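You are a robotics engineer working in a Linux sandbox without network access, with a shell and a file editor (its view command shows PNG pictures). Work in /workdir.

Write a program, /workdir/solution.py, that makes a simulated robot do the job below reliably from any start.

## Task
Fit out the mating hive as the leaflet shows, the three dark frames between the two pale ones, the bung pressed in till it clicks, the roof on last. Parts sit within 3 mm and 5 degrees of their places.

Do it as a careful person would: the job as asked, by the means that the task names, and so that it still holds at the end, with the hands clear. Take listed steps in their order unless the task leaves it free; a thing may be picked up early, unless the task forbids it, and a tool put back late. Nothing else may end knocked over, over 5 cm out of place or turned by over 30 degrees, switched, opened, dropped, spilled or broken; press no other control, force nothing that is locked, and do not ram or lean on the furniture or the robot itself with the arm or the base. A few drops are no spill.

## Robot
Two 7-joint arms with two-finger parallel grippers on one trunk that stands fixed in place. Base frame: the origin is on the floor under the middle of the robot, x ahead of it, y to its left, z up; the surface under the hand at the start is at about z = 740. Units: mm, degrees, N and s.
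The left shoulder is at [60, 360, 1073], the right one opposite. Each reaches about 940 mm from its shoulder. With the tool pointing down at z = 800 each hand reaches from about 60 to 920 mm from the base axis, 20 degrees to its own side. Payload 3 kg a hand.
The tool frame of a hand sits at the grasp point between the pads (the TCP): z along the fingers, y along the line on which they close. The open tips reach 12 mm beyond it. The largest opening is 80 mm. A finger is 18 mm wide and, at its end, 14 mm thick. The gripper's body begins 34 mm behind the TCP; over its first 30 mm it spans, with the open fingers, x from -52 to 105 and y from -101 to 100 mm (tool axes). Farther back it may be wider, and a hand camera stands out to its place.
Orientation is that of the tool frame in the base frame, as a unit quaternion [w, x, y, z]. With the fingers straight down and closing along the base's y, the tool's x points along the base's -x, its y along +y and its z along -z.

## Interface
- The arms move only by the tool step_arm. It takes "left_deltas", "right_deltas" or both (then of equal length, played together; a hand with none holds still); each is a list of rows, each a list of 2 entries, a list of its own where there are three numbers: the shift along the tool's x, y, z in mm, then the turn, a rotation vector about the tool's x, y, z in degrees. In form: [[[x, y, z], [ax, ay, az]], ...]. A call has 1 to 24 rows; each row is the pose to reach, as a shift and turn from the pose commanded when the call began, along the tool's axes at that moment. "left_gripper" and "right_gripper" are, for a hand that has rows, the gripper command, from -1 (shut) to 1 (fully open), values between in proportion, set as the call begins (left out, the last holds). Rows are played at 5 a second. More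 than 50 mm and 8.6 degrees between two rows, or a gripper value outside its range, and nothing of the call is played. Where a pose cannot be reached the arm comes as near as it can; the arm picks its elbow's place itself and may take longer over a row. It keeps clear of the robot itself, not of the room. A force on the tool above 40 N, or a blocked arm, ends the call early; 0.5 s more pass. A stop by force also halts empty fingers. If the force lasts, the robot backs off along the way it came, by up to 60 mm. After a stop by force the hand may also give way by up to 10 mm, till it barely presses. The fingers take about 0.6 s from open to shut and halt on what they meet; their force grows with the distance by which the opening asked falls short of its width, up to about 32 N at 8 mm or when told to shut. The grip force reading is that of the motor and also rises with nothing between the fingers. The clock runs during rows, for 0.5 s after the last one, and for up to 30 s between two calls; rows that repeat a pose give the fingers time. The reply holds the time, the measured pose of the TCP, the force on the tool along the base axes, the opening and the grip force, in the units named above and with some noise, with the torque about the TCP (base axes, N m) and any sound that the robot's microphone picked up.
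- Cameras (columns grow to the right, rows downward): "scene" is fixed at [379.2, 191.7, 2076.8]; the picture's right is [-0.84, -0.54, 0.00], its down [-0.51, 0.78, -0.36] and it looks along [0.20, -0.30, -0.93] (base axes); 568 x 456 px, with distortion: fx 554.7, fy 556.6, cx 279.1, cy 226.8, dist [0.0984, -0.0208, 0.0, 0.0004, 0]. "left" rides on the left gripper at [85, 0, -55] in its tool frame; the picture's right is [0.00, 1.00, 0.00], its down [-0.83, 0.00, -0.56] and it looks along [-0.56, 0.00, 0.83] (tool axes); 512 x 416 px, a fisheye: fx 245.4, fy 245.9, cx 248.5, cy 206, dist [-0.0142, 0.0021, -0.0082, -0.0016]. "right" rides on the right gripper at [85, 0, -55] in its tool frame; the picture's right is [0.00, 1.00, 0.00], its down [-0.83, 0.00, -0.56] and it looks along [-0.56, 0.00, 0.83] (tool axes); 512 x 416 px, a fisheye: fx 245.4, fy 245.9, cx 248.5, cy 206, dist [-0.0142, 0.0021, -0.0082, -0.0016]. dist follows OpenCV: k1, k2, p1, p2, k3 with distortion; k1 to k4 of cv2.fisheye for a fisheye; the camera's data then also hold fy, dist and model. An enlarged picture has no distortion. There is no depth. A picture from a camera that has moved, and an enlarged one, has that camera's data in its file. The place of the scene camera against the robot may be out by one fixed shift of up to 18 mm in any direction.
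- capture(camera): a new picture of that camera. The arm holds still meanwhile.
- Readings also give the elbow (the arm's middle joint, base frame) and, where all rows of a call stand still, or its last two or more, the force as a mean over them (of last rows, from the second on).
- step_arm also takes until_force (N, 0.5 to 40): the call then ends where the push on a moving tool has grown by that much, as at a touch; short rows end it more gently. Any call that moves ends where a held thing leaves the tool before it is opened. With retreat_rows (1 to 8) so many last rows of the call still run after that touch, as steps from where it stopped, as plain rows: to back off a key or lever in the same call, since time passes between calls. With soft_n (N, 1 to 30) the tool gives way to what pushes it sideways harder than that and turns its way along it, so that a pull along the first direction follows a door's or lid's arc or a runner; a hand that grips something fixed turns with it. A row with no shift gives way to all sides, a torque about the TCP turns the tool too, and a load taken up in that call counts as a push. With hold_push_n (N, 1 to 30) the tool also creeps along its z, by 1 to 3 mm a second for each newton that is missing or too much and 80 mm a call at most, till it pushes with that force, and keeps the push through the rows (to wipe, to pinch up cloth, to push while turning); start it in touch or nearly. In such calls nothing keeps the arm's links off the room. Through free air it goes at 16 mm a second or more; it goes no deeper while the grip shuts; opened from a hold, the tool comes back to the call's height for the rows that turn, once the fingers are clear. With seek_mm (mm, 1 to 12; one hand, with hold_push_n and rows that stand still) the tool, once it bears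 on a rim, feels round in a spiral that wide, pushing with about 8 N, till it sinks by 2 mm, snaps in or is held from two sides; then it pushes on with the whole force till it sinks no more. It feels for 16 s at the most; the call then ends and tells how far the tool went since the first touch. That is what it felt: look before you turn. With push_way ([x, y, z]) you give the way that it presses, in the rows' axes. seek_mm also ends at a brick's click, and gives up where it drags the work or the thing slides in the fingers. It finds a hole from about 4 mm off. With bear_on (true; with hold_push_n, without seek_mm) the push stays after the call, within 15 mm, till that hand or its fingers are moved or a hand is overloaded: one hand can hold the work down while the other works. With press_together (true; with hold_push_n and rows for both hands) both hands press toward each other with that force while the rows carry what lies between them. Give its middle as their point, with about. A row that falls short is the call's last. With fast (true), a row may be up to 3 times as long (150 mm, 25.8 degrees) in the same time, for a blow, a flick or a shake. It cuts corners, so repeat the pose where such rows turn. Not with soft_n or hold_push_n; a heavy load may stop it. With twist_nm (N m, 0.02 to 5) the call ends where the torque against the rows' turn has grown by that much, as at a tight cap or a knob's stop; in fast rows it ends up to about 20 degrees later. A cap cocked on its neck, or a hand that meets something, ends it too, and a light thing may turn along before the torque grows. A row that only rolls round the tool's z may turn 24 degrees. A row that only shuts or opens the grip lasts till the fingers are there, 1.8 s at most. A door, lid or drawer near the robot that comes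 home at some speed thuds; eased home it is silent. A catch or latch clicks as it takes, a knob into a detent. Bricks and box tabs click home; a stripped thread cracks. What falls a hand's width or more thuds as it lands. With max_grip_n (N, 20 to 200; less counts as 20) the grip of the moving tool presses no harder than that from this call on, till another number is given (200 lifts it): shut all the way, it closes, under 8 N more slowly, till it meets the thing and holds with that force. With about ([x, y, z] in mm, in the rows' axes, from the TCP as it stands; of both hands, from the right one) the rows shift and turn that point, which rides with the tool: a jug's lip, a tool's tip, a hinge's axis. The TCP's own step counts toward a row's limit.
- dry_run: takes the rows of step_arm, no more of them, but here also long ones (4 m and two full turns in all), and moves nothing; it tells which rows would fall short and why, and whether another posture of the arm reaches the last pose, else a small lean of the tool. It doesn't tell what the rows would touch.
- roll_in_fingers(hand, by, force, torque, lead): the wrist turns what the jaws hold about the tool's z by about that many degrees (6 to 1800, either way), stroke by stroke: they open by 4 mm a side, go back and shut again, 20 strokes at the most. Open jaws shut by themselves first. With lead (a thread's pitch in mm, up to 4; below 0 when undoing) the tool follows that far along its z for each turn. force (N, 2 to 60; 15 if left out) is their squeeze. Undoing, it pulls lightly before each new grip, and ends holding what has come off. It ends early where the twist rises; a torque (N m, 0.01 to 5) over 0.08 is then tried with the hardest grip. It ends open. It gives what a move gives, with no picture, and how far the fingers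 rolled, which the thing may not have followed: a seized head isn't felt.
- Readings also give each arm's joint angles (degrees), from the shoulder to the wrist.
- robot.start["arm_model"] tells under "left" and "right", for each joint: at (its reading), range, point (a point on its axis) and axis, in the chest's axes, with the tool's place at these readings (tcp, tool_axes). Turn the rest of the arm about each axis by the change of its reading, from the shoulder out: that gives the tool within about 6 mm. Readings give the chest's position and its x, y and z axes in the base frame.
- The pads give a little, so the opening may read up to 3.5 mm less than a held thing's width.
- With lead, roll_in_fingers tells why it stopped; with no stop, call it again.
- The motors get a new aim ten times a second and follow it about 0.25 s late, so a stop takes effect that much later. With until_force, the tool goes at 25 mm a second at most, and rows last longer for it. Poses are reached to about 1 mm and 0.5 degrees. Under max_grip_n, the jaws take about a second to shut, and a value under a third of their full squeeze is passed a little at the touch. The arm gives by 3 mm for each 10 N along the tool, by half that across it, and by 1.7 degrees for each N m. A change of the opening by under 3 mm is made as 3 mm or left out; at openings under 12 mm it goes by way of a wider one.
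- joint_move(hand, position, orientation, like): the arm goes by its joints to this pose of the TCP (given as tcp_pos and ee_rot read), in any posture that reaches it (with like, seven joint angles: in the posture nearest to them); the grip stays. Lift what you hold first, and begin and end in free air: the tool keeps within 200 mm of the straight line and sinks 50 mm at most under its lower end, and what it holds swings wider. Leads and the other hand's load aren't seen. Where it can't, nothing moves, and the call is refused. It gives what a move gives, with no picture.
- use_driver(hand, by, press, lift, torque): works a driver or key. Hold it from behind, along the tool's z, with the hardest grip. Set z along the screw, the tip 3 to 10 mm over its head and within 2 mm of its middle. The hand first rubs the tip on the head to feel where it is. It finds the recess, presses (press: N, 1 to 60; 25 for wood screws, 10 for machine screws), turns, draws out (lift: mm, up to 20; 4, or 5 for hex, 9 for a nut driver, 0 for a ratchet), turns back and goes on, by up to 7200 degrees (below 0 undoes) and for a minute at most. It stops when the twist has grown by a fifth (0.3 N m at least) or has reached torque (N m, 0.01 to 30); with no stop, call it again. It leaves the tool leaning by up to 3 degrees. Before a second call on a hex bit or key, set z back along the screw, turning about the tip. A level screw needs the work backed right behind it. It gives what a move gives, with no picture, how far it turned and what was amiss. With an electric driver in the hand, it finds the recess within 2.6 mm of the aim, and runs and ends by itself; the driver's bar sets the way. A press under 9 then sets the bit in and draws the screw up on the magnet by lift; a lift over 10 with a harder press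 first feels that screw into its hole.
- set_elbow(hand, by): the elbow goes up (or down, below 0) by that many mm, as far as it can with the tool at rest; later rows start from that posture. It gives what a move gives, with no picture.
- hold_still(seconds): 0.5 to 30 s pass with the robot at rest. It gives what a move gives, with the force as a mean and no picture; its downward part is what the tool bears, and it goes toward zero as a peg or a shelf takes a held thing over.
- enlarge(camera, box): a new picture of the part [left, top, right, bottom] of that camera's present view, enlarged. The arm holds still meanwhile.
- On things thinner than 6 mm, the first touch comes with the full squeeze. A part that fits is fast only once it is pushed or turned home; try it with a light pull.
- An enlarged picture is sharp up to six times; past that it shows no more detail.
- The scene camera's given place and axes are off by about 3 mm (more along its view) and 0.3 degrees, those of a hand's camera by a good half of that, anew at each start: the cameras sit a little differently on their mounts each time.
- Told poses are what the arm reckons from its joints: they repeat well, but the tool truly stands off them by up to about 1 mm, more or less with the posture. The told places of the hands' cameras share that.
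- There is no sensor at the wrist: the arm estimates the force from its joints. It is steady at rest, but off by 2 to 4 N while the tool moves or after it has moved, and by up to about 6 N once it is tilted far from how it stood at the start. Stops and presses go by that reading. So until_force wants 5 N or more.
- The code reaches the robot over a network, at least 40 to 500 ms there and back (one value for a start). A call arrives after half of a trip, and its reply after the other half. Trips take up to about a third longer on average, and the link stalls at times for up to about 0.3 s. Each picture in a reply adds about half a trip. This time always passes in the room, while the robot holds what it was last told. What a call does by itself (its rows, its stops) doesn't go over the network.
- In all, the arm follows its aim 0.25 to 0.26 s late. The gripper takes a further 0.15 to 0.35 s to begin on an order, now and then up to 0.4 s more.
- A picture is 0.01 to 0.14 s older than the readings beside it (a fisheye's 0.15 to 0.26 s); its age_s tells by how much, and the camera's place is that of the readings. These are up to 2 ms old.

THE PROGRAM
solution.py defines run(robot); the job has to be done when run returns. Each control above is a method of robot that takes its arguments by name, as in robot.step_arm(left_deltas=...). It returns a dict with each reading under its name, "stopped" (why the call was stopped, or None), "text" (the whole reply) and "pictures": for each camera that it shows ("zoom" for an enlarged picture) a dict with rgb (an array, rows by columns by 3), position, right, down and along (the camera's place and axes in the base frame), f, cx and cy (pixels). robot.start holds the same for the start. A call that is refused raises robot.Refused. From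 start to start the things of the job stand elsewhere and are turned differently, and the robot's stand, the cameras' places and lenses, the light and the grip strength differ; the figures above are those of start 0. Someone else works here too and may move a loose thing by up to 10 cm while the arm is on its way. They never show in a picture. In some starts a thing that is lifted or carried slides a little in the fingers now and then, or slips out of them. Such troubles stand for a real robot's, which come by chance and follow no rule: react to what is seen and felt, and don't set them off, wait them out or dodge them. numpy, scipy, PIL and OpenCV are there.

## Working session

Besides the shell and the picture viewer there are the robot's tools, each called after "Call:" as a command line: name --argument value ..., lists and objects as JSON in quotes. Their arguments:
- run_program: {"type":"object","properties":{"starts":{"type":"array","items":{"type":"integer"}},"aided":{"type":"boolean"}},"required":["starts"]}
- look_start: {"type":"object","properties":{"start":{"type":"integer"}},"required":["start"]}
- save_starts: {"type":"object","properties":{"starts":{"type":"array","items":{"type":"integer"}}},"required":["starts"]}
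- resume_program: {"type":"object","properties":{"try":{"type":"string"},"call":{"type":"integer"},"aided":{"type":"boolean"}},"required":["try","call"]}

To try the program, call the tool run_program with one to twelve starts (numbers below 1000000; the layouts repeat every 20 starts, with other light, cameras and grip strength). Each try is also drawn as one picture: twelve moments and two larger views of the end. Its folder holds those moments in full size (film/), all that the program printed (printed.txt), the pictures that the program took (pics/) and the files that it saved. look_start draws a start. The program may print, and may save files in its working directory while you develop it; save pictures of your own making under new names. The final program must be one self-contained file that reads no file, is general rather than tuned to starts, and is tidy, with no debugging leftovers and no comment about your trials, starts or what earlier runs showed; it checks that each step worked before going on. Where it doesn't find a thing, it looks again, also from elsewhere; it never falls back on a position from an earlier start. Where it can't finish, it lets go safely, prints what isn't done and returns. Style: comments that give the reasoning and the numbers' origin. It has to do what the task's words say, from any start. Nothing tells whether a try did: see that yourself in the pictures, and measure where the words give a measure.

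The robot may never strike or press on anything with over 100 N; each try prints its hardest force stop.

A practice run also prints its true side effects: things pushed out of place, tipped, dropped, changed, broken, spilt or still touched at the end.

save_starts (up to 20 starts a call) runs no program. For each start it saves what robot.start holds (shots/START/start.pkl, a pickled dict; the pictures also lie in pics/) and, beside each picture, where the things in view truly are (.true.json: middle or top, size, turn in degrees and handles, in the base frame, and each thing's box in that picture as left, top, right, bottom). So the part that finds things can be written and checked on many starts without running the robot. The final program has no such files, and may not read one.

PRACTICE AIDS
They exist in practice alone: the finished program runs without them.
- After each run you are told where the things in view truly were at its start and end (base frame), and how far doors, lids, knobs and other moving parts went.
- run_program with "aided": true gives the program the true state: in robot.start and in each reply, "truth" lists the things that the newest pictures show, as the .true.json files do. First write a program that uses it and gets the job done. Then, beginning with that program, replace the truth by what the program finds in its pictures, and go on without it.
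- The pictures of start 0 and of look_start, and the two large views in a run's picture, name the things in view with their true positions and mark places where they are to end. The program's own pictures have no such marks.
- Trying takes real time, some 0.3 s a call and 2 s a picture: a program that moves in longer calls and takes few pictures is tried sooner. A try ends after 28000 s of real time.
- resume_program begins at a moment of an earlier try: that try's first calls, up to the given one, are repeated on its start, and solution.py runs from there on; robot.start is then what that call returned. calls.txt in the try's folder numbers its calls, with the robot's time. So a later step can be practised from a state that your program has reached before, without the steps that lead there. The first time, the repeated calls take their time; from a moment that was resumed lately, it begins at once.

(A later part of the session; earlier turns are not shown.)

```bash
cd /workdir && cat src/c_vision.py
```

```text
# ---------------------------------------------------------------- seeing

GAMMA = 2.2  # of ordinary sRGB pictures
BENCH_HUE = (0.19, -0.25)  # log(R/G) and log(B/G) of the bench under the light for which the tints are given


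def pick_up(image, uv):
    """Interpolated values of an image at a 2-d array of places; zero outside it."""
    return cv2.remap(image, np.asarray(uv, np.float32), None, cv2.INTER_LINEAR)


def around(pivot, six):
    """The motion(s) `six`, made about the pivot's origin and axes."""
    return pivot @ motion(six) @ inv(pivot)


class View:
    """An enlarged (pinhole) picture, in which shapes are found by tint and fitted by their edges."""

    def __init__(self, picture, camera, cast):
        self.eye, self.axes = camera[:3, 3], camera[:3, :3].T
        self.f, self.centre = picture['f'], np.array([picture['cx'], picture['cy']])
        self.light = cv2.GaussianBlur(picture['rgb'].astype(np.float32) ** GAMMA, (0, 0), 0.7)
        self.image = self.light ** (1 / GAMMA)
        self.size = np.array(self.image.shape[1::-1])
        # Edge direction as a doubled angle, so that clutter of all directions cancels. It
        # grows only slowly with the contrast: faint edges count too, but strong ones win.
        gx, gy = (cv2.Sobel(self.image, -1, a, 1 - a, scale=1 / 8) for a in (1, 0))
        xx, yy, xy = (gx * gx).sum(2), (gy * gy).sum(2), (gx * gy).sum(2)
        self.grain = np.dstack([xx - yy, 2 * xy]) / (xx + yy + 40)[..., None] ** 0.8
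        log = np.log(self.image + 5)
        green = log[..., 1]
        self.colour = np.dstack([log[..., 0] - green - cast[0], log[..., 2] - green - cast[1], green - np.median(green)])

    def balance(self):
        """Takes out the camera's colour cast, which shows on the bare strip of bench next to the robot."""
        uv = self.project(lattice((125, 650, 0), (26, 131, 1)) + (375, -50, TABLE))
        cast = np.median(pick_up(self.colour, uv[None, self.inside(uv, 1)])[0, :, :2], axis=0) - BENCH_HUE
        self.colour[..., :2] -= cast
        return cast

    def project(self, points):
        local = (points - self.eye) @ self.axes.T
        return self.f * local[..., :2] / np.maximum(local[..., 2:], 1.0) + self.centre

    def inside(self, uv, margin):
        return ((uv > margin) & (uv < self.size - 1 - margin)).all(-1)

    def outline(self, shape, pose, blockers, count):
        """Up to `count` visible points of the shape's edges, evenly spread in the picture:
        their places on the shape, their normals in the picture, their spacing and the visible
        length of the edge that each is on (pixels)."""
        local, steps, edge = shape.contour(apply(inv(pose), self.eye[None])[0])
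        points = apply(pose, local)
        uv = self.project(points)
        step = self.project(apply(pose, local + steps)) - uv
        length = np.linalg.norm(step, axis=1) * self.inside(uv, 5)
        spacing = max(2.5, length.sum() / count)
        i = np.flatnonzero(np.diff(np.cumsum(length) // spacing, prepend=0))
        if len(i):
            screens = np.concatenate([pose @ grown(shape.boxes, -0.02), blockers])
            i = i[first_hit(points[i], self.eye - points[i], screens) > 1]
        lengths = spacing * np.bincount(edge[i])[edge[i]]
        return local[i], step[i, ::-1] * [1, -1] / length[i, None], spacing, lengths

    def search(self, shape, pose, pivot, spans, blockers):
        """The pose on a grid of motions (+-spans about the pivot) that best lies on edges."""
        points, normals, _, lengths = self.outline(shape, pose, blockers, 400)
        if len(points) < 12:
            return pose
        # A thin part's short ends must have about as much say as its long sides.
        direction = np.c_[normals[:, 0] ** 2 - normals[:, 1] ** 2, 2 * normals.prod(1)] / (lengths + 20)[:, None]
        here = apply(pose, points)
        moved = self.project(apply(around(pivot, np.eye(6)), here)) - self.project(here)
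        # How many pixels the edges move across themselves over each span decides its steps.
        pixels = np.asarray(spans) * np.percentile(np.abs((moved * normals).sum(2)), 97, axis=1)
        stride = 1.5
        while np.prod(2 * np.ceil(pixels / stride) + 1) > 4000:
            stride *= 1.15
        counts = 2 * np.ceil(pixels / stride).astype(int) + 1
        poses = around(pivot, lattice(spans, counts)) @ pose
        grain = cv2.GaussianBlur(self.grain * self.beside(shape)[..., None], (0, 0), stride / 2.5)
        best = poses[np.einsum('pnk,nk->p', pick_up(grain, self.project(apply(poses, points))), direction).argmax()]
        if stride > 2.5:
            return self.search(shape, best, pivot, 3 * np.asarray(spans) / counts, blockers)
        return best

    def edges_near(self, shape, uv, normals, reach):
        """For each point, the offset (in normals) of a near, strong edge; nan if there is none."""
        s = np.arange(-reach - 1, reach + 1.1, 0.5)
        line = uv[:, None] + normals[:, None] * s[:, None]
        tangent = normals[:, None, ::-1] * [1, -1]
        # The lens blurs light, not grey levels; in those a bright thing would look too large.
        profile = sum(pick_up(self.light, line + k * tangent) for k in (-1.5, 0, 1.5)) / 3
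        profile /= GAMMA * (profile.mean(1, keepdims=True) + 100) ** (1 - 1 / GAMMA)
        slope = np.linalg.norm(profile[:, 2:] - profile[:, :-2], axis=2)
        a, b, c = slope[:, :-2], slope[:, 1:-1], slope[:, 2:]
        offset = s[2:-2] + 0.25 * (a - c) / np.minimum(a - 2 * b + c, -1e-6)
        merit = (((b >= a) & (b > c) & (b > 4)) * np.sqrt(b) * np.exp(-(s[2:-2] / reach) ** 2)
                 * pick_up(self.beside(shape), line[:, 2:-2]))
        rows, best = np.arange(len(uv)), merit.argmax(1)
        return np.where(merit[rows, best] > 0, offset[rows, best], np.nan)

    def misfit(self, shape, pose, pivot, blockers, reach):
        """For each point of the outline: the offset of the edge found near it, how motions about
        the pivot change that, the point's normal, its spacing and how far it is to be trusted."""
        points, normals, spacing, lengths = self.outline(shape, pose, blockers, 900)
        here = apply(pose, points)
        uv = self.project(here)
        # The unit of doubt: a pixel of blur, and 0.35 mm for the shape's rounded edges.
        unit = np.minimum(np.hypot(1, 0.35 * self.f / np.linalg.norm(here - self.eye, axis=1)), 2)[:, None]
        offset = self.edges_near(shape, uv, normals * unit, reach) if len(uv) else lengths
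        moved = self.project(apply(around(pivot, 0.01 * np.eye(6)), here)) - uv
        trust = spacing / (2 + 0.04 * lengths)  # however long an edge is, it may be 0.2 units off
        return offset, 100 * (moved * normals / unit).sum(2).T, normals, np.full(len(uv), spacing), trust

    @functools.lru_cache(maxsize=8)
    def tinted(self, shape, slack=(1, 1, 1)):
        """How much each pixel has of the shape's tint, from 0 to 1."""
        misfit = (((self.colour - shape.tint[:3]) / shape.tint[3:] / slack) ** 2).sum(2)
        return np.exp(-0.5 * misfit).astype(np.float32)

    def beside(self, shape):
        """Where a shape's edges can be: one of a single colour has that hue on one side of each."""
        if not shape.plain:
            return np.ones(self.image.shape[:2], np.float32)
        return cv2.dilate(np.clip(2 * self.tinted(shape, (2.5, 2.5, np.inf)) - 0.3, 0, 1), np.ones((5, 5)))

    def tint_score(self, shape, poses):
        """The tint on the shape's face less that beside it, for each of a stack of poses."""
        face, border = (pick_up(self.tinted(shape), self.project(apply(poses, p))).mean(1)
                        for p in (shape.face, shape.border))
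        return face - 0.6 * border

    def candidates(self, shape, rest, count):
        """Where the shape's tint suggests that it stands; `rest` is its pose but for place and yaw."""
        face, border = apply(rest, shape.face), apply(rest, shape.border)
        cell = 3.0
        xs, ys = np.arange(150, 1150, cell), np.arange(-900, 700, cell)  # the bench
        level = np.full((len(ys), len(xs)), face[:, 2].mean())
        flat = pick_up(self.tinted(shape), self.project(np.dstack([*np.meshgrid(xs, ys), level])))
        best, best_yaw = np.full(flat.shape, -1.0, np.float32), np.zeros(flat.shape)
        n = int(np.linalg.norm(border[:, :2], axis=1).max() / cell) + 2
        for yaw in np.arange(0, 360 / max(len(shape.turns), 2), max(3, 240 / shape.radius)):
            kernel = np.zeros((2 * n + 1, 2 * n + 1), np.float32)
            for points, weight in ((face, 1.0), (border, -0.6)):
                i = np.rint(apply(at(yaw=yaw), points)[:, :2] / cell).astype(int) + n
                np.add.at(kernel, (i[:, 1], i[:, 0]), weight / len(points))
            score = cv2.filter2D(flat, -1, kernel, borderType=cv2.BORDER_CONSTANT)
            best_yaw[score > best] = yaw
            best = np.maximum(best, score)
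        peaks = np.argwhere((best == cv2.dilate(best, np.ones((9, 9)))) & (best > max(0.08, 0.4 * best.max())))
        peaks = sorted(map(tuple, peaks), key=lambda p: -best[p])[:count]
        return [at(xs[column], ys[row], 0, best_yaw[row, column]) @ rest for row, column in peaks]

    def find(self, shape, rest, blockers, count=4):
        """Sightings of the shape anywhere on the bench, as (merit, pose)."""
        sightings = []
        span = 2 + shape.radius / 25  # how far off the tint alone may put it
        for pose in self.candidates(shape, rest, count):
            for turn in (0,) if 180 in shape.turns else (0, 180):
                guess = pose @ at(yaw=turn)
                pivot = at(*apply(guess, shape.corners).mean(0))
                spans = (span, span, 0, 0, 0, 0 if isinstance(shape, Knob) else 3)
                fitted, support, evidence = refine([(self, blockers)], shape, self.search(shape, guess, pivot, spans, blockers),
                                                   guess, pivot, (8, 8, 1, 0.3, 0.3, 8))
                tint = self.tint_score(shape, fitted[None])[0]
                if support > 0.35 and tint > 0.12 and evidence > 0:
                    sightings.append((tint * support * np.sqrt(evidence), fitted))
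        return sightings


def refine(sights, shape, pose, expected, pivot, sigmas):
    """Robust least squares on the edges in one or more (view, blockers), drawn to the expected
    pose by `sigmas` (about the pivot). Returns the pose, the share of edges found for the
    direction that has the fewest, and the length of edge found less that missed (pixels)."""
    weights = np.asarray(sigmas, float) ** -2
    for reach in (4, 3, 2, 2, 2):
        misfits = [view.misfit(shape, pose, pivot, blockers, reach) for view, blockers in sights]
        offset, slopes, normals, spacing, trust = map(np.concatenate, zip(*misfits))
        if len(offset) < 12:
            return pose, 0.0, 0.0
        seen, error = ~np.isnan(offset), np.nan_to_num(offset)
        off = six_of(inv(pivot) @ pose @ inv(expected) @ pivot)
        step = np.zeros(6)
        for _ in range(3):
            w = seen * trust / (1 + ((error - slopes @ step) / (0.25 * reach)) ** 2)
            step = np.linalg.solve(slopes.T * w @ slopes + np.diag(weights), slopes.T * w @ error - weights * off)
        pose = around(pivot, step) @ pose
    good = seen & (np.abs(error - slopes @ step) < 1.1)
    across = (normals @ [[1, 0.7, 0, -0.7], [0, 0.7, 1, 0.7]]) ** 4
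    return pose, ((good @ across + 0.5) / (across.sum(0) + 2)).min(), spacing @ np.where(good, 1, -0.7)


def stain(hue, shape):
    """From 0 to 1: whether a hue differs from the bench's in the way that the shape's does.
    Shade makes a hue deeper or paler but hardly changes that way, so it holds on every face."""
    own = complex(*np.subtract(shape.tint[:2], BENCH_HUE))
    ratio = (hue[..., 0] - BENCH_HUE[0] + 1j * (hue[..., 1] - BENCH_HUE[1])) / own
    return np.clip(4 * ratio.real - 1.5, 0, 1) * np.clip(4 - 6 * np.abs(np.angle(ratio)), 0, 1)


class Silhouette:
    """Where a view shows a shape's hue that the things known to be like it don't account for."""

    def __init__(self, view, shape, blockers, alike):
        self.view, size = view, tuple(view.size)
        uv = np.dstack(np.meshgrid(*(np.arange(1.5, n, 4) for n in size)))
        rays = np.dstack([(uv - view.centre) / view.f, np.ones(uv.shape[:2])]) @ view.axes
        depth, like = (first_hit(view.eye[None], rays.reshape(-1, 3), boxes).reshape(uv.shape[:2]).clip(0, 1e4)
                       for boxes in (blockers, grown(alike, 3)))
        self.depth, like = (cv2.resize(m.astype(np.float32), size, interpolation=cv2.INTER_NEAREST) for m in (depth, like))
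        vote = 2 * stain(view.colour, shape) - 1
        self.vote = cv2.GaussianBlur(np.where(like < 1e4, np.minimum(vote, 0), vote).astype(np.float32), (0, 0), 1)

    def votes(self, points):
        """For a 2-d array of points: +1 where the shape shows, -1 where it can't be, 0 if hidden."""
        uv = self.view.project(points)
        depth = (points - self.view.eye) @ self.view.axes[2]
        return pick_up(self.vote, uv) * (depth < pick_up(self.depth, uv) + 6)

    def cover(self, shape, poses):
        """The sum of the votes over the outline that the shape has at each pose (pixels)."""
        points, areas = shape.skin
        ways = apply(inv(poses), self.view.eye[None]) - points
        facing = np.maximum((ways * areas).sum(2), 0) / np.linalg.norm(ways, axis=2) ** 3
        return self.view.f ** 2 * (self.votes(apply(poses, points)) * facing).sum(1)


def blob(silhouettes, shape, near, taboo):
    """The middle of the biggest lump of space that has the shape's hue in all the pictures."""
    grid = (lattice((402, 402, 100), (135, 135, 21)) + (*near[:2], TABLE + 106)).reshape(-1, 21, 3)
    votes = np.array([s.votes(grid) for s in silhouettes])
    filled = (votes.min(0) > -0.3) & (votes.sum(0) > 1.3)
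    filled[filled] = first_hit(grid[filled], 0 * grid[filled], taboo) > 0
    mass = gaussian_filter(filled.reshape(135, 135, 21).astype(float), shape.radius / np.array([15, 15, 25]), mode='constant')
    return grid.reshape(-1, 3)[mass.argmax()] if filled.sum() > 3 else None


def tumble(silhouettes, shape, middle, count=5):
    """The best poses, at any tilt, to fill the silhouettes: random ones climb in ever smaller
    steps, and the worst drop out."""
    random, to_foot = np.random.default_rng(0), at(z=-shape.height / 2)

    def merit(poses):
        poses[:, 2, 3] += np.maximum(TABLE - apply(poses @ to_foot, shape.corners)[..., 2].min(1), 0)
        return sum(s.cover(shape, poses @ to_foot) for s in silhouettes)

    poses = at(*middle) @ motion(np.c_[np.zeros((600, 3)), Rotation.random(600, random).as_rotvec(degrees=True)])
    merits = merit(poses)
    for size in np.geomspace(14, 1, 90):
        steps = random.normal(0, size, (len(poses), 6)) * (random.random((len(poses), 6)) < 0.4)
        tried = poses @ motion(steps * np.repeat([shape.radius / 70, 1], 3))
        tried_merits = merit(tried)
        poses[tried_merits > merits], merits = tried[tried_merits > merits], np.maximum(merits, tried_merits)
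        keep = np.argsort(-merits)[:max(40, int(0.95 * len(poses)))]
        poses, merits = poses[keep], merits[keep]
    best = []
    for pose in poses:
        if all(np.abs(pose[:3, :3].T @ other[:3, :3]).max(0).min() < 0.985 or apart(pose, other)[0] > 8 for other in best):
            best.append(pose)
    return [pose @ to_foot for pose in best[:count]]
```

```bash
cd /workdir && cat src/d_hand.py
```

```text
# ---------------------------------------------------------------- a hand

GUARD = 8.0  # N: over the 2 to 4 N by which the force reads wrong while the tool moves


class Dropped(Trouble):
    """The held part has left the fingers."""


class Hand:
    """pose: the tool as measured. aim: the tool as last commanded, which rows refer to."""

    def __init__(self, robot, side):
        start = robot.start
        self.robot, self.side, self.sign = robot, side, 1 if side == 'left' else -1
        self.held, self.grasp, self.clicks = None, None, 0
        self.read(start)
        self.aim = self.pose
        self.shoulder = np.array(start['chest position']) + start['arm_model'][side]['point'][1]
        self.lens = start['pictures'][side]
        camera = at(*self.lens['position'])
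        camera[:3, :3] = np.transpose([self.lens[k] for k in ('right', 'down', 'along')])
        self.mount, self.cast = inv(self.pose) @ camera, np.zeros(2, np.float32)

    def read(self, reply):
        w, x, y, z = reply[self.side + '_ee_rot']
        self.pose = at(*reply[self.side + '_tcp_pos'])
        self.pose[:3, :3] = Rotation.from_quat([x, y, z, w]).as_matrix()
        self.width = reply[self.side + '_grip_width']
        self.clicks += 'snap' in reply['text'] or 'click' in reply['text']
        self.force = np.array(reply[self.side + '_ft_force'])

    def bearing(self, pose):
        x, y = pose[:2, 3] - self.shoulder[:2]
        return np.degrees(np.arctan2(y, x)) - 45 * self.sign

    def twist(self, pose):
        """About how far the last joint stands from the middle of its range (+-164 degrees)."""
        return (np.degrees(np.arctan2(-pose[0, 1], pose[1, 1])) - self.bearing(pose) + 180) % 360 - 180

    def span(self, pose):
        """Shoulder to wrist. By the arm's model the wrist lies 207 mm behind the tool and 88 mm
        to the shoulder's side, and the span can be 212 to 719 mm."""
        way = pose[:3, 3] - 207 * pose[:3, 2] - self.shoulder
        axial = way @ pose[:3, 2]
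        return np.hypot(axial, np.linalg.norm(way - axial * pose[:3, 2]) - 88)

    def slack(self, pose):
        """Millimetres of reach to spare, with a margin to the stretched and the folded arm."""
        span = self.span(pose)
        return min(705 - span, span - 260, 3 * (159 - abs(self.twist(pose))))

    def nearer(self, pose, by):
        """The pose drawn level toward the shoulder, though no nearer to it than 450 mm."""
        way = self.shoulder[:2] - pose[:2, 3]
        distance = np.linalg.norm(way)
        return at(*(way / distance * np.clip(min(by, distance - 450), 0, None))) @ pose

    def reachable(self, pose):
        return self.nearer(pose, self.span(pose) - 708)

    def between(self, a, b, step):
        """Rows from a to b that turn the way that keeps the last joint in its range."""
        ha, hb = (self.twist(p) + self.bearing(p) for p in (a, b))
        tilt_a, tilt_b = (inv(at(*p[:3, 3], h)) @ p for p, h in ((a, ha), (b, hb)))
        tilt, shift = six_of(inv(tilt_a) @ tilt_b), b[:3, 3] - a[:3, 3]
        turn = abs(hb - ha) + np.linalg.norm(tilt)
        n = int(max(np.linalg.norm(shift) / step, turn / min(8, step / 3))) + 1
        return [at(*(a[:3, 3] + t * shift), ha + t * (hb - ha)) @ tilt_a @ motion(t * tilt)
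                for t in np.arange(1, n + 1) / n]

    def play(self, poses, opening=None, **options):
        """Runs the rows; True if something stopped them."""
        if opening is not None:
            options[self.side + '_gripper'] = opening / 40 - 1
        for i in range(0, len(poses), 20):
            rows = [six_of(inv(self.aim) @ p).reshape(2, 3).tolist() for p in poses[i:i + 20]]
            reply = self.robot.step_arm(**{self.side + '_deltas': rows}, **options)
            self.read(reply)
            self.aim = self.pose if reply['stopped'] else poses[i:i + 20][-1]
            if self.held and self.width < 0.5 * self.grasp.hold.width:
                part = self.let_go()
                raise Dropped(f'the {part.shape.name} slipped out of the fingers', part, self)
            if reply['stopped']:
                return True
        return False

    def move(self, *goals, step=35.0, opening=None, **options):
        """Goes through the goals and rests there; anything in the way is a Trouble."""
        poses = [self.reachable(p) for a, b in zip([self.aim, *goals], goals) for p in self.between(a, b, step)]
        if self.play(poses + poses[-1:], opening, **options):
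            raise Trouble(f'the {self.side} hand met something')

    def open(self, opening):
        self.play([self.aim], opening)

    def let_go(self):
        part, self.held = self.held, None
        part.attach(None)
        return part

    def ease(self, point, goal, heights):
        """Brings a frame that rides with the tool down over the goal, by way of the given heights.
        Friction leaves the tool some tenths of a millimetre off its aim, so each step makes up for
        the mean of what the earlier ones lacked. The wrist sticks within 0.3 degrees and jumps if it is urged,
        so small angles are left as they are."""
        for count, height in enumerate(heights, 1):
            error = six_of(inv(self.pose @ point) @ at(z=height) @ goal)
            error *= np.r_[1 / count, 1 / count, 1, (np.abs(error[3:]) > (0.5, 0.5, 0.2)) / count]
            self.move(self.aim @ around(point, error), step=4, until_force=GUARD)

    def lower(self, by, step, force=GUARD):
        """Straight down; True if it met something."""
        return self.play(self.between(self.aim, at(z=-by) @ self.aim, step), until_force=force)

    def look(self, points=None, window=(-1.05, -1.0, 1.05, 0.8)):
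        """A picture of as much of the points as lies in the window (tangents of the angles off
        the camera's axis); the default is all that the lens takes in beside the hand's body."""
        low, high = np.reshape(window, (2, 2))
        if points is not None:
            local = apply(inv(self.pose @ self.mount), points)
            xy = local[:, :2] / np.maximum(local[:, 2:], 1.0)
            low, high = np.clip([xy.min(0) - 0.07, xy.max(0) + 0.07], low, high)
        # The enlargement is the square round the box, so a flat box names its middle row.
        half = max(0.25, (high - low).max() / 2)
        ends = (low + high) / 2 + [[-half, 0], [half, 0]]
        r = np.linalg.norm(ends, axis=1, keepdims=True)
        (left, a), (right, b) = [self.lens['cx'], self.lens['cy']] + self.lens['f'] * ends * np.arctan(r) / r
        area = [int(left), int((a + b) / 2) - 2, int(right), int((a + b) / 2) + 2]
        picture = self.robot.enlarge(camera=self.side, box=area)['pictures']['zoom']
        return View(picture, self.pose @ self.mount, self.cast)

    def calibrate(self):
        """Two pictures of the bench, far and near, which also serve to learn the camera. It sits a
        few millimetres off its told place; the open fingers show how."""
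        view = self.look(window=(-0.72, -0.4, 0.72, 0.8))
        clear = self.pose @ FINGERS.boxes
        found = view.search(FINGERS, self.pose, self.pose, (5, 5, 5, 0, 0, 0), clear)
        found, support, _ = view.refine(FINGERS, found, self.pose, self.pose, (5, 5, 5, 0.01, 0.01, 0.01), clear)
        if support > 0.5:
            self.mount = at(*(inv(found) @ self.pose)[:3, 3]) @ self.mount
        near = self.look(window=(-0.85, -1.0, 0.85, 0.45))
        cast = near.balance()
        self.cast = self.cast + cast
        view.colour[..., :2] -= cast
        return view, near
```

```bash
cd /workdir && cat src/e_job.py
```

```text
# ---------------------------------------------------------------- the job

class Part:
    """A thing and where it is believed to be; it rides with its anchor (a hand or a part)."""

    def __init__(self, shape, pose):
        self.shape, self.anchor, self.local = shape, None, pose
        self.rest = at(z=TABLE + (10 if shape in (EXCLUDER, PALE, DARK) else 0))

    @property
    def pose(self):
        return self.anchor.pose @ self.local if self.anchor else self.local

    @pose.setter
    def pose(self, pose):
        self.local = inv(self.anchor.pose) @ pose if self.anchor else pose

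    def attach(self, anchor):
        pose, self.anchor = self.pose, anchor
        self.pose = pose

    def settle(self):
        """Gives a part on the bench the height and the tilt that it must have there."""
        if not self.anchor:
            top = self.pose @ at(z=self.shape.height)
            flat = self.pose @ inv(self.rest)
            self.pose = at(yaw=np.degrees(np.arctan2(flat[1, 0], flat[0, 0]))) @ self.rest
            self.pose = at(*(top - self.pose @ at(z=self.shape.height))[:2, 3]) @ self.pose

    def corners(self):
        return apply(self.pose, self.shape.corners)

    def rides_on(self, other):
        return isinstance(self.anchor, Part) and (self.anchor is other or self.anchor.rides_on(other))

    def base(self):
        return self.anchor.base() if isinstance(self.anchor, Part) else self


class Place:
    """Where a part is to go: a pose in its anchor's frame, or on the bench if there is none."""

    def __init__(self, anchor, local, press=1.5):
        self.anchor, self.local, self.press = anchor, local, press

    @property
    def pose(self):
        return self.anchor.pose @ self.local if self.anchor else self.local

    def moved(self, by):
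        return Place(self.anchor, self.local @ by, self.press)


class Grip:
    """One way to take a hold. Leaning about the line of closing adds reach and leaves the part
    upright. Rolling about the rib adds a little more; the part swings square as it is lifted."""

    def __init__(self, hand, hold, turn, lean, slide, depth, roll):
        self.hand, self.hold = hand, hold
        angle = np.radians(lean)
        rise = 12 * np.cos(angle) + 9 * abs(np.sin(angle)) - depth  # depth is that of the tip's lower corner
        centre = hold.pose @ at(x=slide, z=rise, yaw=turn)
        self.tool = centre @ pitch(180 - lean)  # in the part's frame, once it is held
        self.approach = centre @ motion([0, 0, 0, roll, 0, 0]) @ pitch(180 - lean) if roll else self.tool
        self.cost = (hold.cost + 0.3 * abs(lean) + 0.01 * lean ** 2 + 0.5 * abs(slide)
                     + 0.3 * (hold.depth - depth) ** 2 + (20 + 2 * abs(roll) if roll else 0))


DOWN = pitch(180)
BENCH = box((150, 1150), 900, (TABLE - 50, TABLE))
# What to look for, how many, and how high over the bench it rests (the holder's floor is 10 up).
KIT = [(HIVE, 1, 0), (BOARD, 1, 0), (ROOF, 1, 0), (FEEDER, 1, 0), (EXCLUDER, 1, 10), (BUNG, 1, 0),
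       (DARK, 3, 10), (PALE, 2, 10)]
# Places (left, right) from which the hand cameras see the bench between them.
VANTAGES = [((525, 110), (525, -400)), ((400, -30), (400, -540)), ((600, 330), (600, -190))]
PARKS = {'left': (300, 450), 'right': (300, -620)}  # a wall stands to the left of y = 665
PRESS = 30.0  # N: the most that a push fit takes
# Offsets (x, y, yaw) for successive tries at a narrow place, each less than its play.
NUDGES = [(0, 0, 0), (0, 0, 0), (0.6, 0, 0), (-0.6, 0, 0), (0, 0.9, 0), (0, -0.9, 0), (0, 0, 0.5), (0, 0, -0.5)]


class Job:
    def __init__(self, robot):
        self.robot = robot
        self.hands = [Hand(robot, 'left'), Hand(robot, 'right')]
        self.parts, self.known_grips = [], {}

    def every(self, *shapes):
        return [p for p in self.parts if p.shape in shapes]

    def bulk(self, *but):
        return np.concatenate([[BENCH]] + [p.pose @ p.shape.boxes for p in self.parts if p not in but])

    def riders(self, part):
        return [p for p in self.parts if p.rides_on(part)]

    def blockers(self, hand, *but):
        """What can hide things from a hand's camera: its own fingers, the other hand, the parts."""
        other = self.other(hand)
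        return np.concatenate([hand.pose @ grown(hand_boxes(hand.width)[4:], 0.5), other.pose @ hand_boxes(other.width)]
                              + [p.pose @ p.shape.screens for p in self.parts if p not in but])

    def sight(self, hand, part):
        """The part's shape with what rides on it, and whatever else may hide it."""
        riders = self.riders(part)
        shape = part.shape.loaded([inv(part.pose) @ p.pose @ p.shape.screens for p in riders])
        return shape, self.blockers(hand, part, *riders)

    # ------------------------------------------------------------ finding things

    def survey(self):
        """Looks over the bench, from other places too, until the whole kit is known."""
        for vantage in VANTAGES:
            order = sorted(zip(self.hands, vantage), key=lambda hv: hv[0].sign * (hv[0].pose[1, 3] - hv[1][1]))
            for hand, (x, y) in order:  # the hand that goes outward goes first
                self.travel(hand, at(x, y, TABLE + 500) @ DOWN, opening=80)
            far, views = zip(*(hand.calibrate() for hand in self.hands))
            self.find_leaflet(far)
            for shape, count, rest in KIT:
                if len(self.every(shape)) < count:
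                    self.adopt(shape, count, [s for view, hand in zip(views, self.hands) for s in
                                              view.find(shape, at(z=TABLE + rest), self.blockers(hand), count + 3)])
            missing = [shape.name for shape, count, _ in KIT if len(self.every(shape)) < count]
            if not missing:
                racked = [p.pose for p in self.every(EXCLUDER, PALE, DARK)]
                self.parts.append(Part(RACK, at(*np.mean(racked, axis=0)[:2, 3], TABLE, six_of(racked[0])[5])))
                return
        raise Trouble('not found: ' + ', '.join(missing))

    def adopt(self, shape, count, sightings):
        """Takes the best sightings that don't stand inside something already known."""
        for _, pose in sorted(sightings, key=lambda s: -s[0]):
            others = self.bulk(*self.every(LEAFLET, RACK))
            if len(self.every(shape)) < count and gap(pose @ shape.boxes, others) > -5:
                self.parts.append(Part(shape, pose))

    def find_leaflet(self, views):
        """The leaflet stands at the back and faces the robot; its tint places it well enough."""
        if not self.every(LEAFLET):
            pose = at(900, -100, TABLE, -90)
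            for spans, counts in (((500, 200, 40), (51, 21, 9)), ((20, 20, 8), (11, 11, 9))):
                poses = pose @ np.array([at(x, y, 0, yaw) for x, y, yaw in lattice(spans, counts)])
                score = sum(view.tint_score(LEAFLET, poses) for view in views)
                pose = poses[score.argmax()]
            if score.max() > 0.15:
                self.parts.append(Part(LEAFLET, pose))

    def fit(self, view, hand, part, searches, sigmas, least=0.45):
        """Corrects a part's pose from a picture; False if it isn't about where it was."""
        shape, blockers = self.sight(hand, part)
        pivot = part.anchor.pose if isinstance(part.anchor, Hand) else part.pose @ at(z=shape.height)
        pose = part.pose
        for spans in searches:
            pose = view.search(shape, pose, pivot, spans, blockers)
        pose, support, _ = view.refine(shape, pose, part.pose, pivot, sigmas, blockers)
        if support >= least:
            part.pose = pose
        return support >= least

    def locate(self, hand, part, view=None):
        """Measures a standing part afresh; True if it has been moved since it was last seen."""
        view = view or hand.look(part.corners())
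        turn = 0 if part.shape is BUNG else 2
        part.settle()
        if self.fit(view, hand, part, [(5, 5, 0, 0, 0, turn)], (4, 4, 1, 0.25, 0.25, 3)):
            return False
        rest = part.rest
        for rise in (0, 100, 100):
            if rise:
                self.travel(hand, hand.nearer(at(z=rise) @ hand.aim, 50))
            shape, blockers = self.sight(hand, part)
            sightings = hand.look().find(shape, rest, blockers, 6)
            others = self.bulk(part, *self.every(LEAFLET, RACK), *self.riders(part))
            sightings = [(merit, pose) for merit, pose in sightings if gap(pose @ part.shape.boxes, others) > -5
                         and np.linalg.norm(pose[:3, 3] - part.pose[:3, 3]) < 160]
            if sightings:
                was = part.pose
                part.pose = max(sightings, key=lambda s: s[0])[1]
                print('MOVED', part.shape.name, six_of(inv(was) @ part.pose).round())
                return True
        raise Trouble(f'lost sight of the {part.shape.name}')

    def measure_held(self, view, hand, part):
        """A held part can shift and turn between the pads, but hardly out of their plane; to the
        other hand's camera, with its own errors, it may seem a few millimetres out of it."""
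        across = 0 if part is hand.held else 4
        for spans in ((3 + across, across, 3, 0, 2, 0), (12, across, 12, 0, 12, 0)):
            if self.fit(view, hand, part, [spans, (0, 1.2, 0, 1.5, 0, 0)], (4, 0.5 + across, 4, 1, 4, 0.7)):
                return
        raise Trouble(f"can't see how the {part.shape.name} is held")

    # ------------------------------------------------------------ getting about

    def top(self, *but):
        """A height that clears everything but the leaflet."""
        return max([TABLE + RIM] + [p.corners()[:, 2].max() for p in self.parts
                                    if p not in but and p.shape is not LEAFLET]) + 22

    def travel(self, hand, goal, opening=None):
        """Up, across and down; across bends toward the shoulder as far as the leaflet needs."""
        boxes = hand_boxes(max(hand.width, opening or 0))
        if hand.held:
            boxes = np.concatenate([boxes, hand.held.local @ hand.held.shape.boxes])
        level, obstacles = self.top(hand.held), self.bulk(hand.held)

        def raised(pose):
            return at(z=max(0.0, level - apply(pose @ boxes, CORNERS)[..., 2].min())) @ pose

        def merit(stops):
            poses = [p for a, b in zip(stops, stops[1:]) for p in hand.between(a, b, 35)]
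            return min(min(gap(p @ boxes, obstacles) - 15, 0) for p in poses)

        up, over = hand.reachable(raised(hand.aim)), hand.reachable(raised(goal))
        ways = [[up, over]] + [[up, hand.nearer(up, by), hand.nearer(over, by), over] for by in (70, 160)]
        way = max(ways, key=lambda stops: round(merit(stops)))
        if up[2, 3] > hand.aim[2, 3] + 1:
            hand.move(raised(hand.aim), step=25)
        hand.move(*way[1:], goal, opening=opening)
        if apart(hand.pose, hand.aim)[0] > 12:
            raise Trouble(f'the {hand.side} hand fell short')

    def park(self, hand):
        """Back and to its own side, where the other arm never comes."""
        goal = at(*PARKS[hand.side], TABLE + 460) @ DOWN
        if apart(hand.aim, goal)[0] > 20:
            self.travel(hand, goal)

    def watch(self, hand, part):
        """Takes a hand to where its camera sees the part from the side, at about 45 degrees,
        and where it is still clear of the other hand at work on that part."""
        x, y = part.pose[:2, 3]
        away = np.degrees(np.arctan2(PARKS[hand.side][1] - y, PARKS[hand.side][0] - x))
        goal = at(x, y, TABLE + 400, away) @ at(x=340, yaw=180) @ pitch(180 - 15)
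        if apart(hand.aim, goal)[0] > 20:
            self.travel(hand, goal, opening=80)

    def other(self, hand):
        return self.hands[hand is self.hands[0]]

    # ------------------------------------------------------------ choosing a grip

    def grips(self, hold):
        """All grips on a hold, for both hands."""
        if hold not in self.known_grips:
            self.known_grips[hold] = [Grip(hand, hold, *choice) for hand in self.hands for choice in itertools.product(
                (0, 180), range(-45, 46, 5), {0, hold.slide, -hold.slide},
                np.arange(hold.depth, min(hold.depth - 1, 7), -3), hold.rolls)]
        return self.known_grips[hold]

    def cost_at(self, hand, opening, tool, part, pose):
        """What speaks against having the tool so on the part where it stands at that pose."""
        tool = pose @ tool
        slack = hand.slack(tool)
        if slack < 0:
            return np.inf
        lifted = hand.slack(at(z=TABLE + RIM + 22 - min(pose[2, 3], TABLE + RIM)) @ tool)
        # What stands free on the bench may be drawn in a little on its way up.
        if lifted < (-20 if pose[2, 3] < TABLE + 5 else 0):
            return np.inf
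        boxes = tool @ hand_boxes(opening)
        body = grown(boxes[:6], 2.5)
        room = min(gap(np.concatenate([body, boxes[6:]]), self.bulk(part)), gap(body, pose @ part.shape.boxes))
        if room < 0.3:
            return np.inf
        return (0.4 * max(0.0, 40 - min(slack, lifted)) + max(0.0, -lifted) + 2 * max(0.0, 1.5 - room)
                + 0.02 * abs(hand.twist(tool) - 45 * hand.sign))

    def take_cost(self, grip, part, pose):
        return self.cost_at(grip.hand, grip.hold.opening, grip.approach, part, pose)

    def put_cost(self, grip, part, place):
        """Of the ways round in which the part fits the place, the best, as (cost, place)."""
        turned = [place.moved(at(yaw=t)) for t in part.shape.turns]
        return min(((self.cost_at(grip.hand, grip.hold.release, grip.tool, part, p.pose)
                     + 0.02 * apart(part.pose, p.pose)[1], p) for p in turned), key=lambda c: c[0])

    def plan(self, part, place, holds=None, start=None):
        """The best (cost, grip) that serves both where the part is and at the place."""
        best = (np.inf, None)
        for grip in sorted((g for hold in holds or part.shape.holds for g in self.grips(hold)), key=lambda g: g.cost):
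            if grip.cost >= best[0]:
                break
            cost = grip.cost + self.take_cost(grip, part, part.pose if start is None else start)
            if cost < best[0]:
                best = min(best, (cost + self.put_cost(grip, part, place)[0], grip), key=lambda c: c[0])
        return best

    def stopover(self, part, place):
        """A free spot on the bench where the part can be set down and taken with another grip."""
        for x, y, yaw in itertools.product((500, 440, 380), (0, -100, 100, -200, 200, -300, 300), (0, 90)):
            spot = Place(None, at(x, y, TABLE, yaw))
            if gap(spot.pose @ part.shape.boxes, self.bulk(part)[1:]) > 70 and self.plan(part, place, start=spot.pose)[0] < 30:
                if self.plan(part, spot)[1]:
                    return spot
        raise Trouble(f"can't reach to carry the {part.shape.name}")

    # ------------------------------------------------------------ taking and setting down

    def take(self, part, grip):
        """Looks from afar and from close by, then pinches. False if the part had been moved."""
        hand, hold = grip.hand, grip.hold
        self.park(self.other(hand))
        self.travel(hand, at(z=100) @ part.pose @ grip.approach, opening=hold.opening)
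        if self.locate(hand, part):
            return False
        hand.move(at(z=hold.depth + 22) @ part.pose @ grip.approach, step=20)
        if self.locate(hand, part):
            return False
        hand.ease(inv(grip.approach) @ hold.pose, part.pose @ hold.pose, (hold.depth + 8, hold.depth + 3))
        if hand.lower(hold.depth + 3, 2.5):
            raise Trouble(f'the fingers met something at the {part.shape.name}')
        hand.open(0)
        if not hold.width - 4 < hand.width < hold.width + 2:
            hand.open(hold.opening)
            raise Trouble(f'missed the {part.shape.name}')
        hand.held, hand.grasp, part.origin = part, grip, Place(part.anchor, part.local)
        part.anchor, part.local = hand, inv(grip.tool)
        hand.move(at(z=22) @ hand.aim, step=5)
        return True

    def align(self, hand, place):
        """One picture gives the held part and its place, so the camera's own errors cancel.
        True if the place has been moved."""
        part, anchor = hand.held, place.anchor
        if part.shape is ROOF:  # it fills the picture of the hand that holds it
            hand = self.other(hand)
            self.watch(hand, place)
        view = hand.look(np.concatenate([part.corners(), (anchor.base() if anchor else part).corners()]))
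        self.measure_held(view, hand, part)
        if not anchor:
            return False
        if self.locate(hand, anchor.base(), view):
            return True
        if anchor.anchor:
            self.fit(view, hand, anchor, [], (1, 1, 1, 0.3, 0.3, 0.5))
        return False

    def enter(self, hand, place, mouth):
        """Feels the held part down through the mouth to its seat; False if it comes to bear too high."""
        part = hand.held

        def height():
            return part.pose[2, 3] - place.pose[2, 3]

        hand.ease(part.local, place.pose, (mouth + 4, mouth + 2.5, mouth + 1.5))
        if part.shape is BUNG:
            hand.lower(mouth + 14, 1, PRESS)
        elif mouth > 15 and not hand.lower(10, 1):
            hand.lower(height() - 4, 4)
        if part.shape is not BUNG and height() < 16:
            hand.lower(height() + place.press, 1)
        return height() < 2.3

    def set_down(self, hand, place, low=False):
        part = hand.held
        mouth = part.shape.mouth if place.anchor else 0.0

        def tool(height):
            return at(z=height) @ place.pose @ inv(part.local)

        if part.shape is ROOF and place.anchor:
            self.watch(self.other(hand), place)
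            self.locate(self.other(hand), place.anchor)
        for _ in range(4):
            cost, place = self.put_cost(hand.grasp, part, place)
            if low:
                hand.move(tool(mouth + 5), step=6, until_force=GUARD)
            else:
                self.travel(hand, tool(self.top(part) - place.pose[2, 3]))
            if not self.align(hand, place):
                break
        hand.move(tool(mouth + 5), step=4, until_force=GUARD)
        for x, y, yaw in NUDGES:
            if self.align(hand, place):
                raise Trouble('the hive has been moved')
            if self.enter(hand, place.moved(at(x, y, 0, yaw)), mouth):
                break
            hand.move(at(z=mouth + 7 + place.pose[2, 3] - part.pose[2, 3]) @ hand.aim, step=6)
        else:
            raise Trouble(f"the {part.shape.name} won't go in")
        hand.let_go()
        part.attach(place.anchor)
        hand.open(hand.grasp.hold.release)
        hand.move(at(z=20) @ hand.aim, step=7)
        hand.move(at(z=50) @ hand.aim)

    def sits(self, hand, part, place):
        """Measures the part against the hive. Riding on a ledge or rim lifts it by 3.5 mm or more."""
        hive = place.anchor.base()
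        if part.shape is ROOF:
            self.park(hand)
            hand = self.other(hand)
        view = hand.look(np.concatenate([part.corners(), hive.corners()]))
        if part.shape is not ROOF:
            self.locate(hand, hive, view)
        part.pose = seat = min((place.pose @ at(yaw=t) for t in part.shape.turns), key=lambda p: apart(p, part.pose)[1])
        seen = self.fit(view, hand, part, [(2, 2, 8, 0, 0, 0)], (2, 2, 5, 1.5, 1, 2))
        top = at(z=part.shape.height)
        off = six_of(inv(seat @ top) @ part.pose @ top)
        if seen and np.hypot(*off[:2]) < 2.2 and abs(off[2]) < 0.35 * min(part.shape.mouth, 12) and np.abs(off[3:]).max() < 3:
            part.pose = seat
            return True
        return False

    def carry(self, part, place, holds=None, low=False):
        for _ in range(5):
            grip = self.plan(part, place, holds)[1]
            if grip is None:
                self.carry(part, self.stopover(part, place))
            elif self.take(part, grip):
                self.set_down(grip.hand, place, low)
                return grip.hand
        raise Trouble(f"can't get hold of the {part.shape.name}")

    def install(self, part, place, hop=None):
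        for _ in range(4):
            try:
                hand = self.carry(part, hop, [FINGERTIP_HOLD], low=True) if hop else self.carry(part, place)
                if not self.sits(hand, part, place):
                    print('NOT SEATED', part.shape.name)
                return
            except Dropped as dropped:
                hand = dropped.args[2]
                off = part.pose[:3, 3] - part.origin.pose[:3, 3]
                print('DROPPED', part.shape.name, off.round())
                hand.move(at(z=60) @ hand.aim)
                hand.look()
                if np.hypot(*off[:2]) > 10:
                    raise
                part.anchor, part.local = part.origin.anchor, part.origin.local

    def work(self):
        self.survey()
        hive, = self.every(HIVE)
        self.install(self.every(EXCLUDER)[0], Place(hive, at(SLOT, 0, FLOOR)))
        self.install(self.every(FEEDER)[0], Place(hive, at(90.9, 0, FLOOR)))
        notches = [Place(hive, at(x, 0, 32)) for x in NOTCHES]
        for part, end in zip(self.every(PALE), (0, 4)):
            via = min((1, 2, 3), key=lambda k: self.plan(part, notches[k])[0] + abs(k - end))
            self.install(part, notches[via])
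            self.install(part, notches[end], Place(hive, notches[end].local @ at(z=FINGERTIP_GAP), 0))
        darks = self.every(DARK)
        costs = [[self.plan(part, notch)[0] for notch in notches[1:4]] for part in darks]
        for k, i in enumerate(min(itertools.permutations(range(3)), key=lambda o: sum(min(costs[i][k], 999) for k, i in enumerate(o)))):
            self.install(darks[i], notches[k + 1])
        board, = self.every(BOARD)
        self.install(board, Place(hive, at(z=LEDGE)))
        self.install(self.every(BUNG)[0], Place(board, at(z=1)))
        self.install(self.every(ROOF)[0], Place(hive, at(z=ROOF_SEAT), 3))
        for hand in self.hands:
            self.park(hand)


def run(robot):
    Job(robot).work()
```

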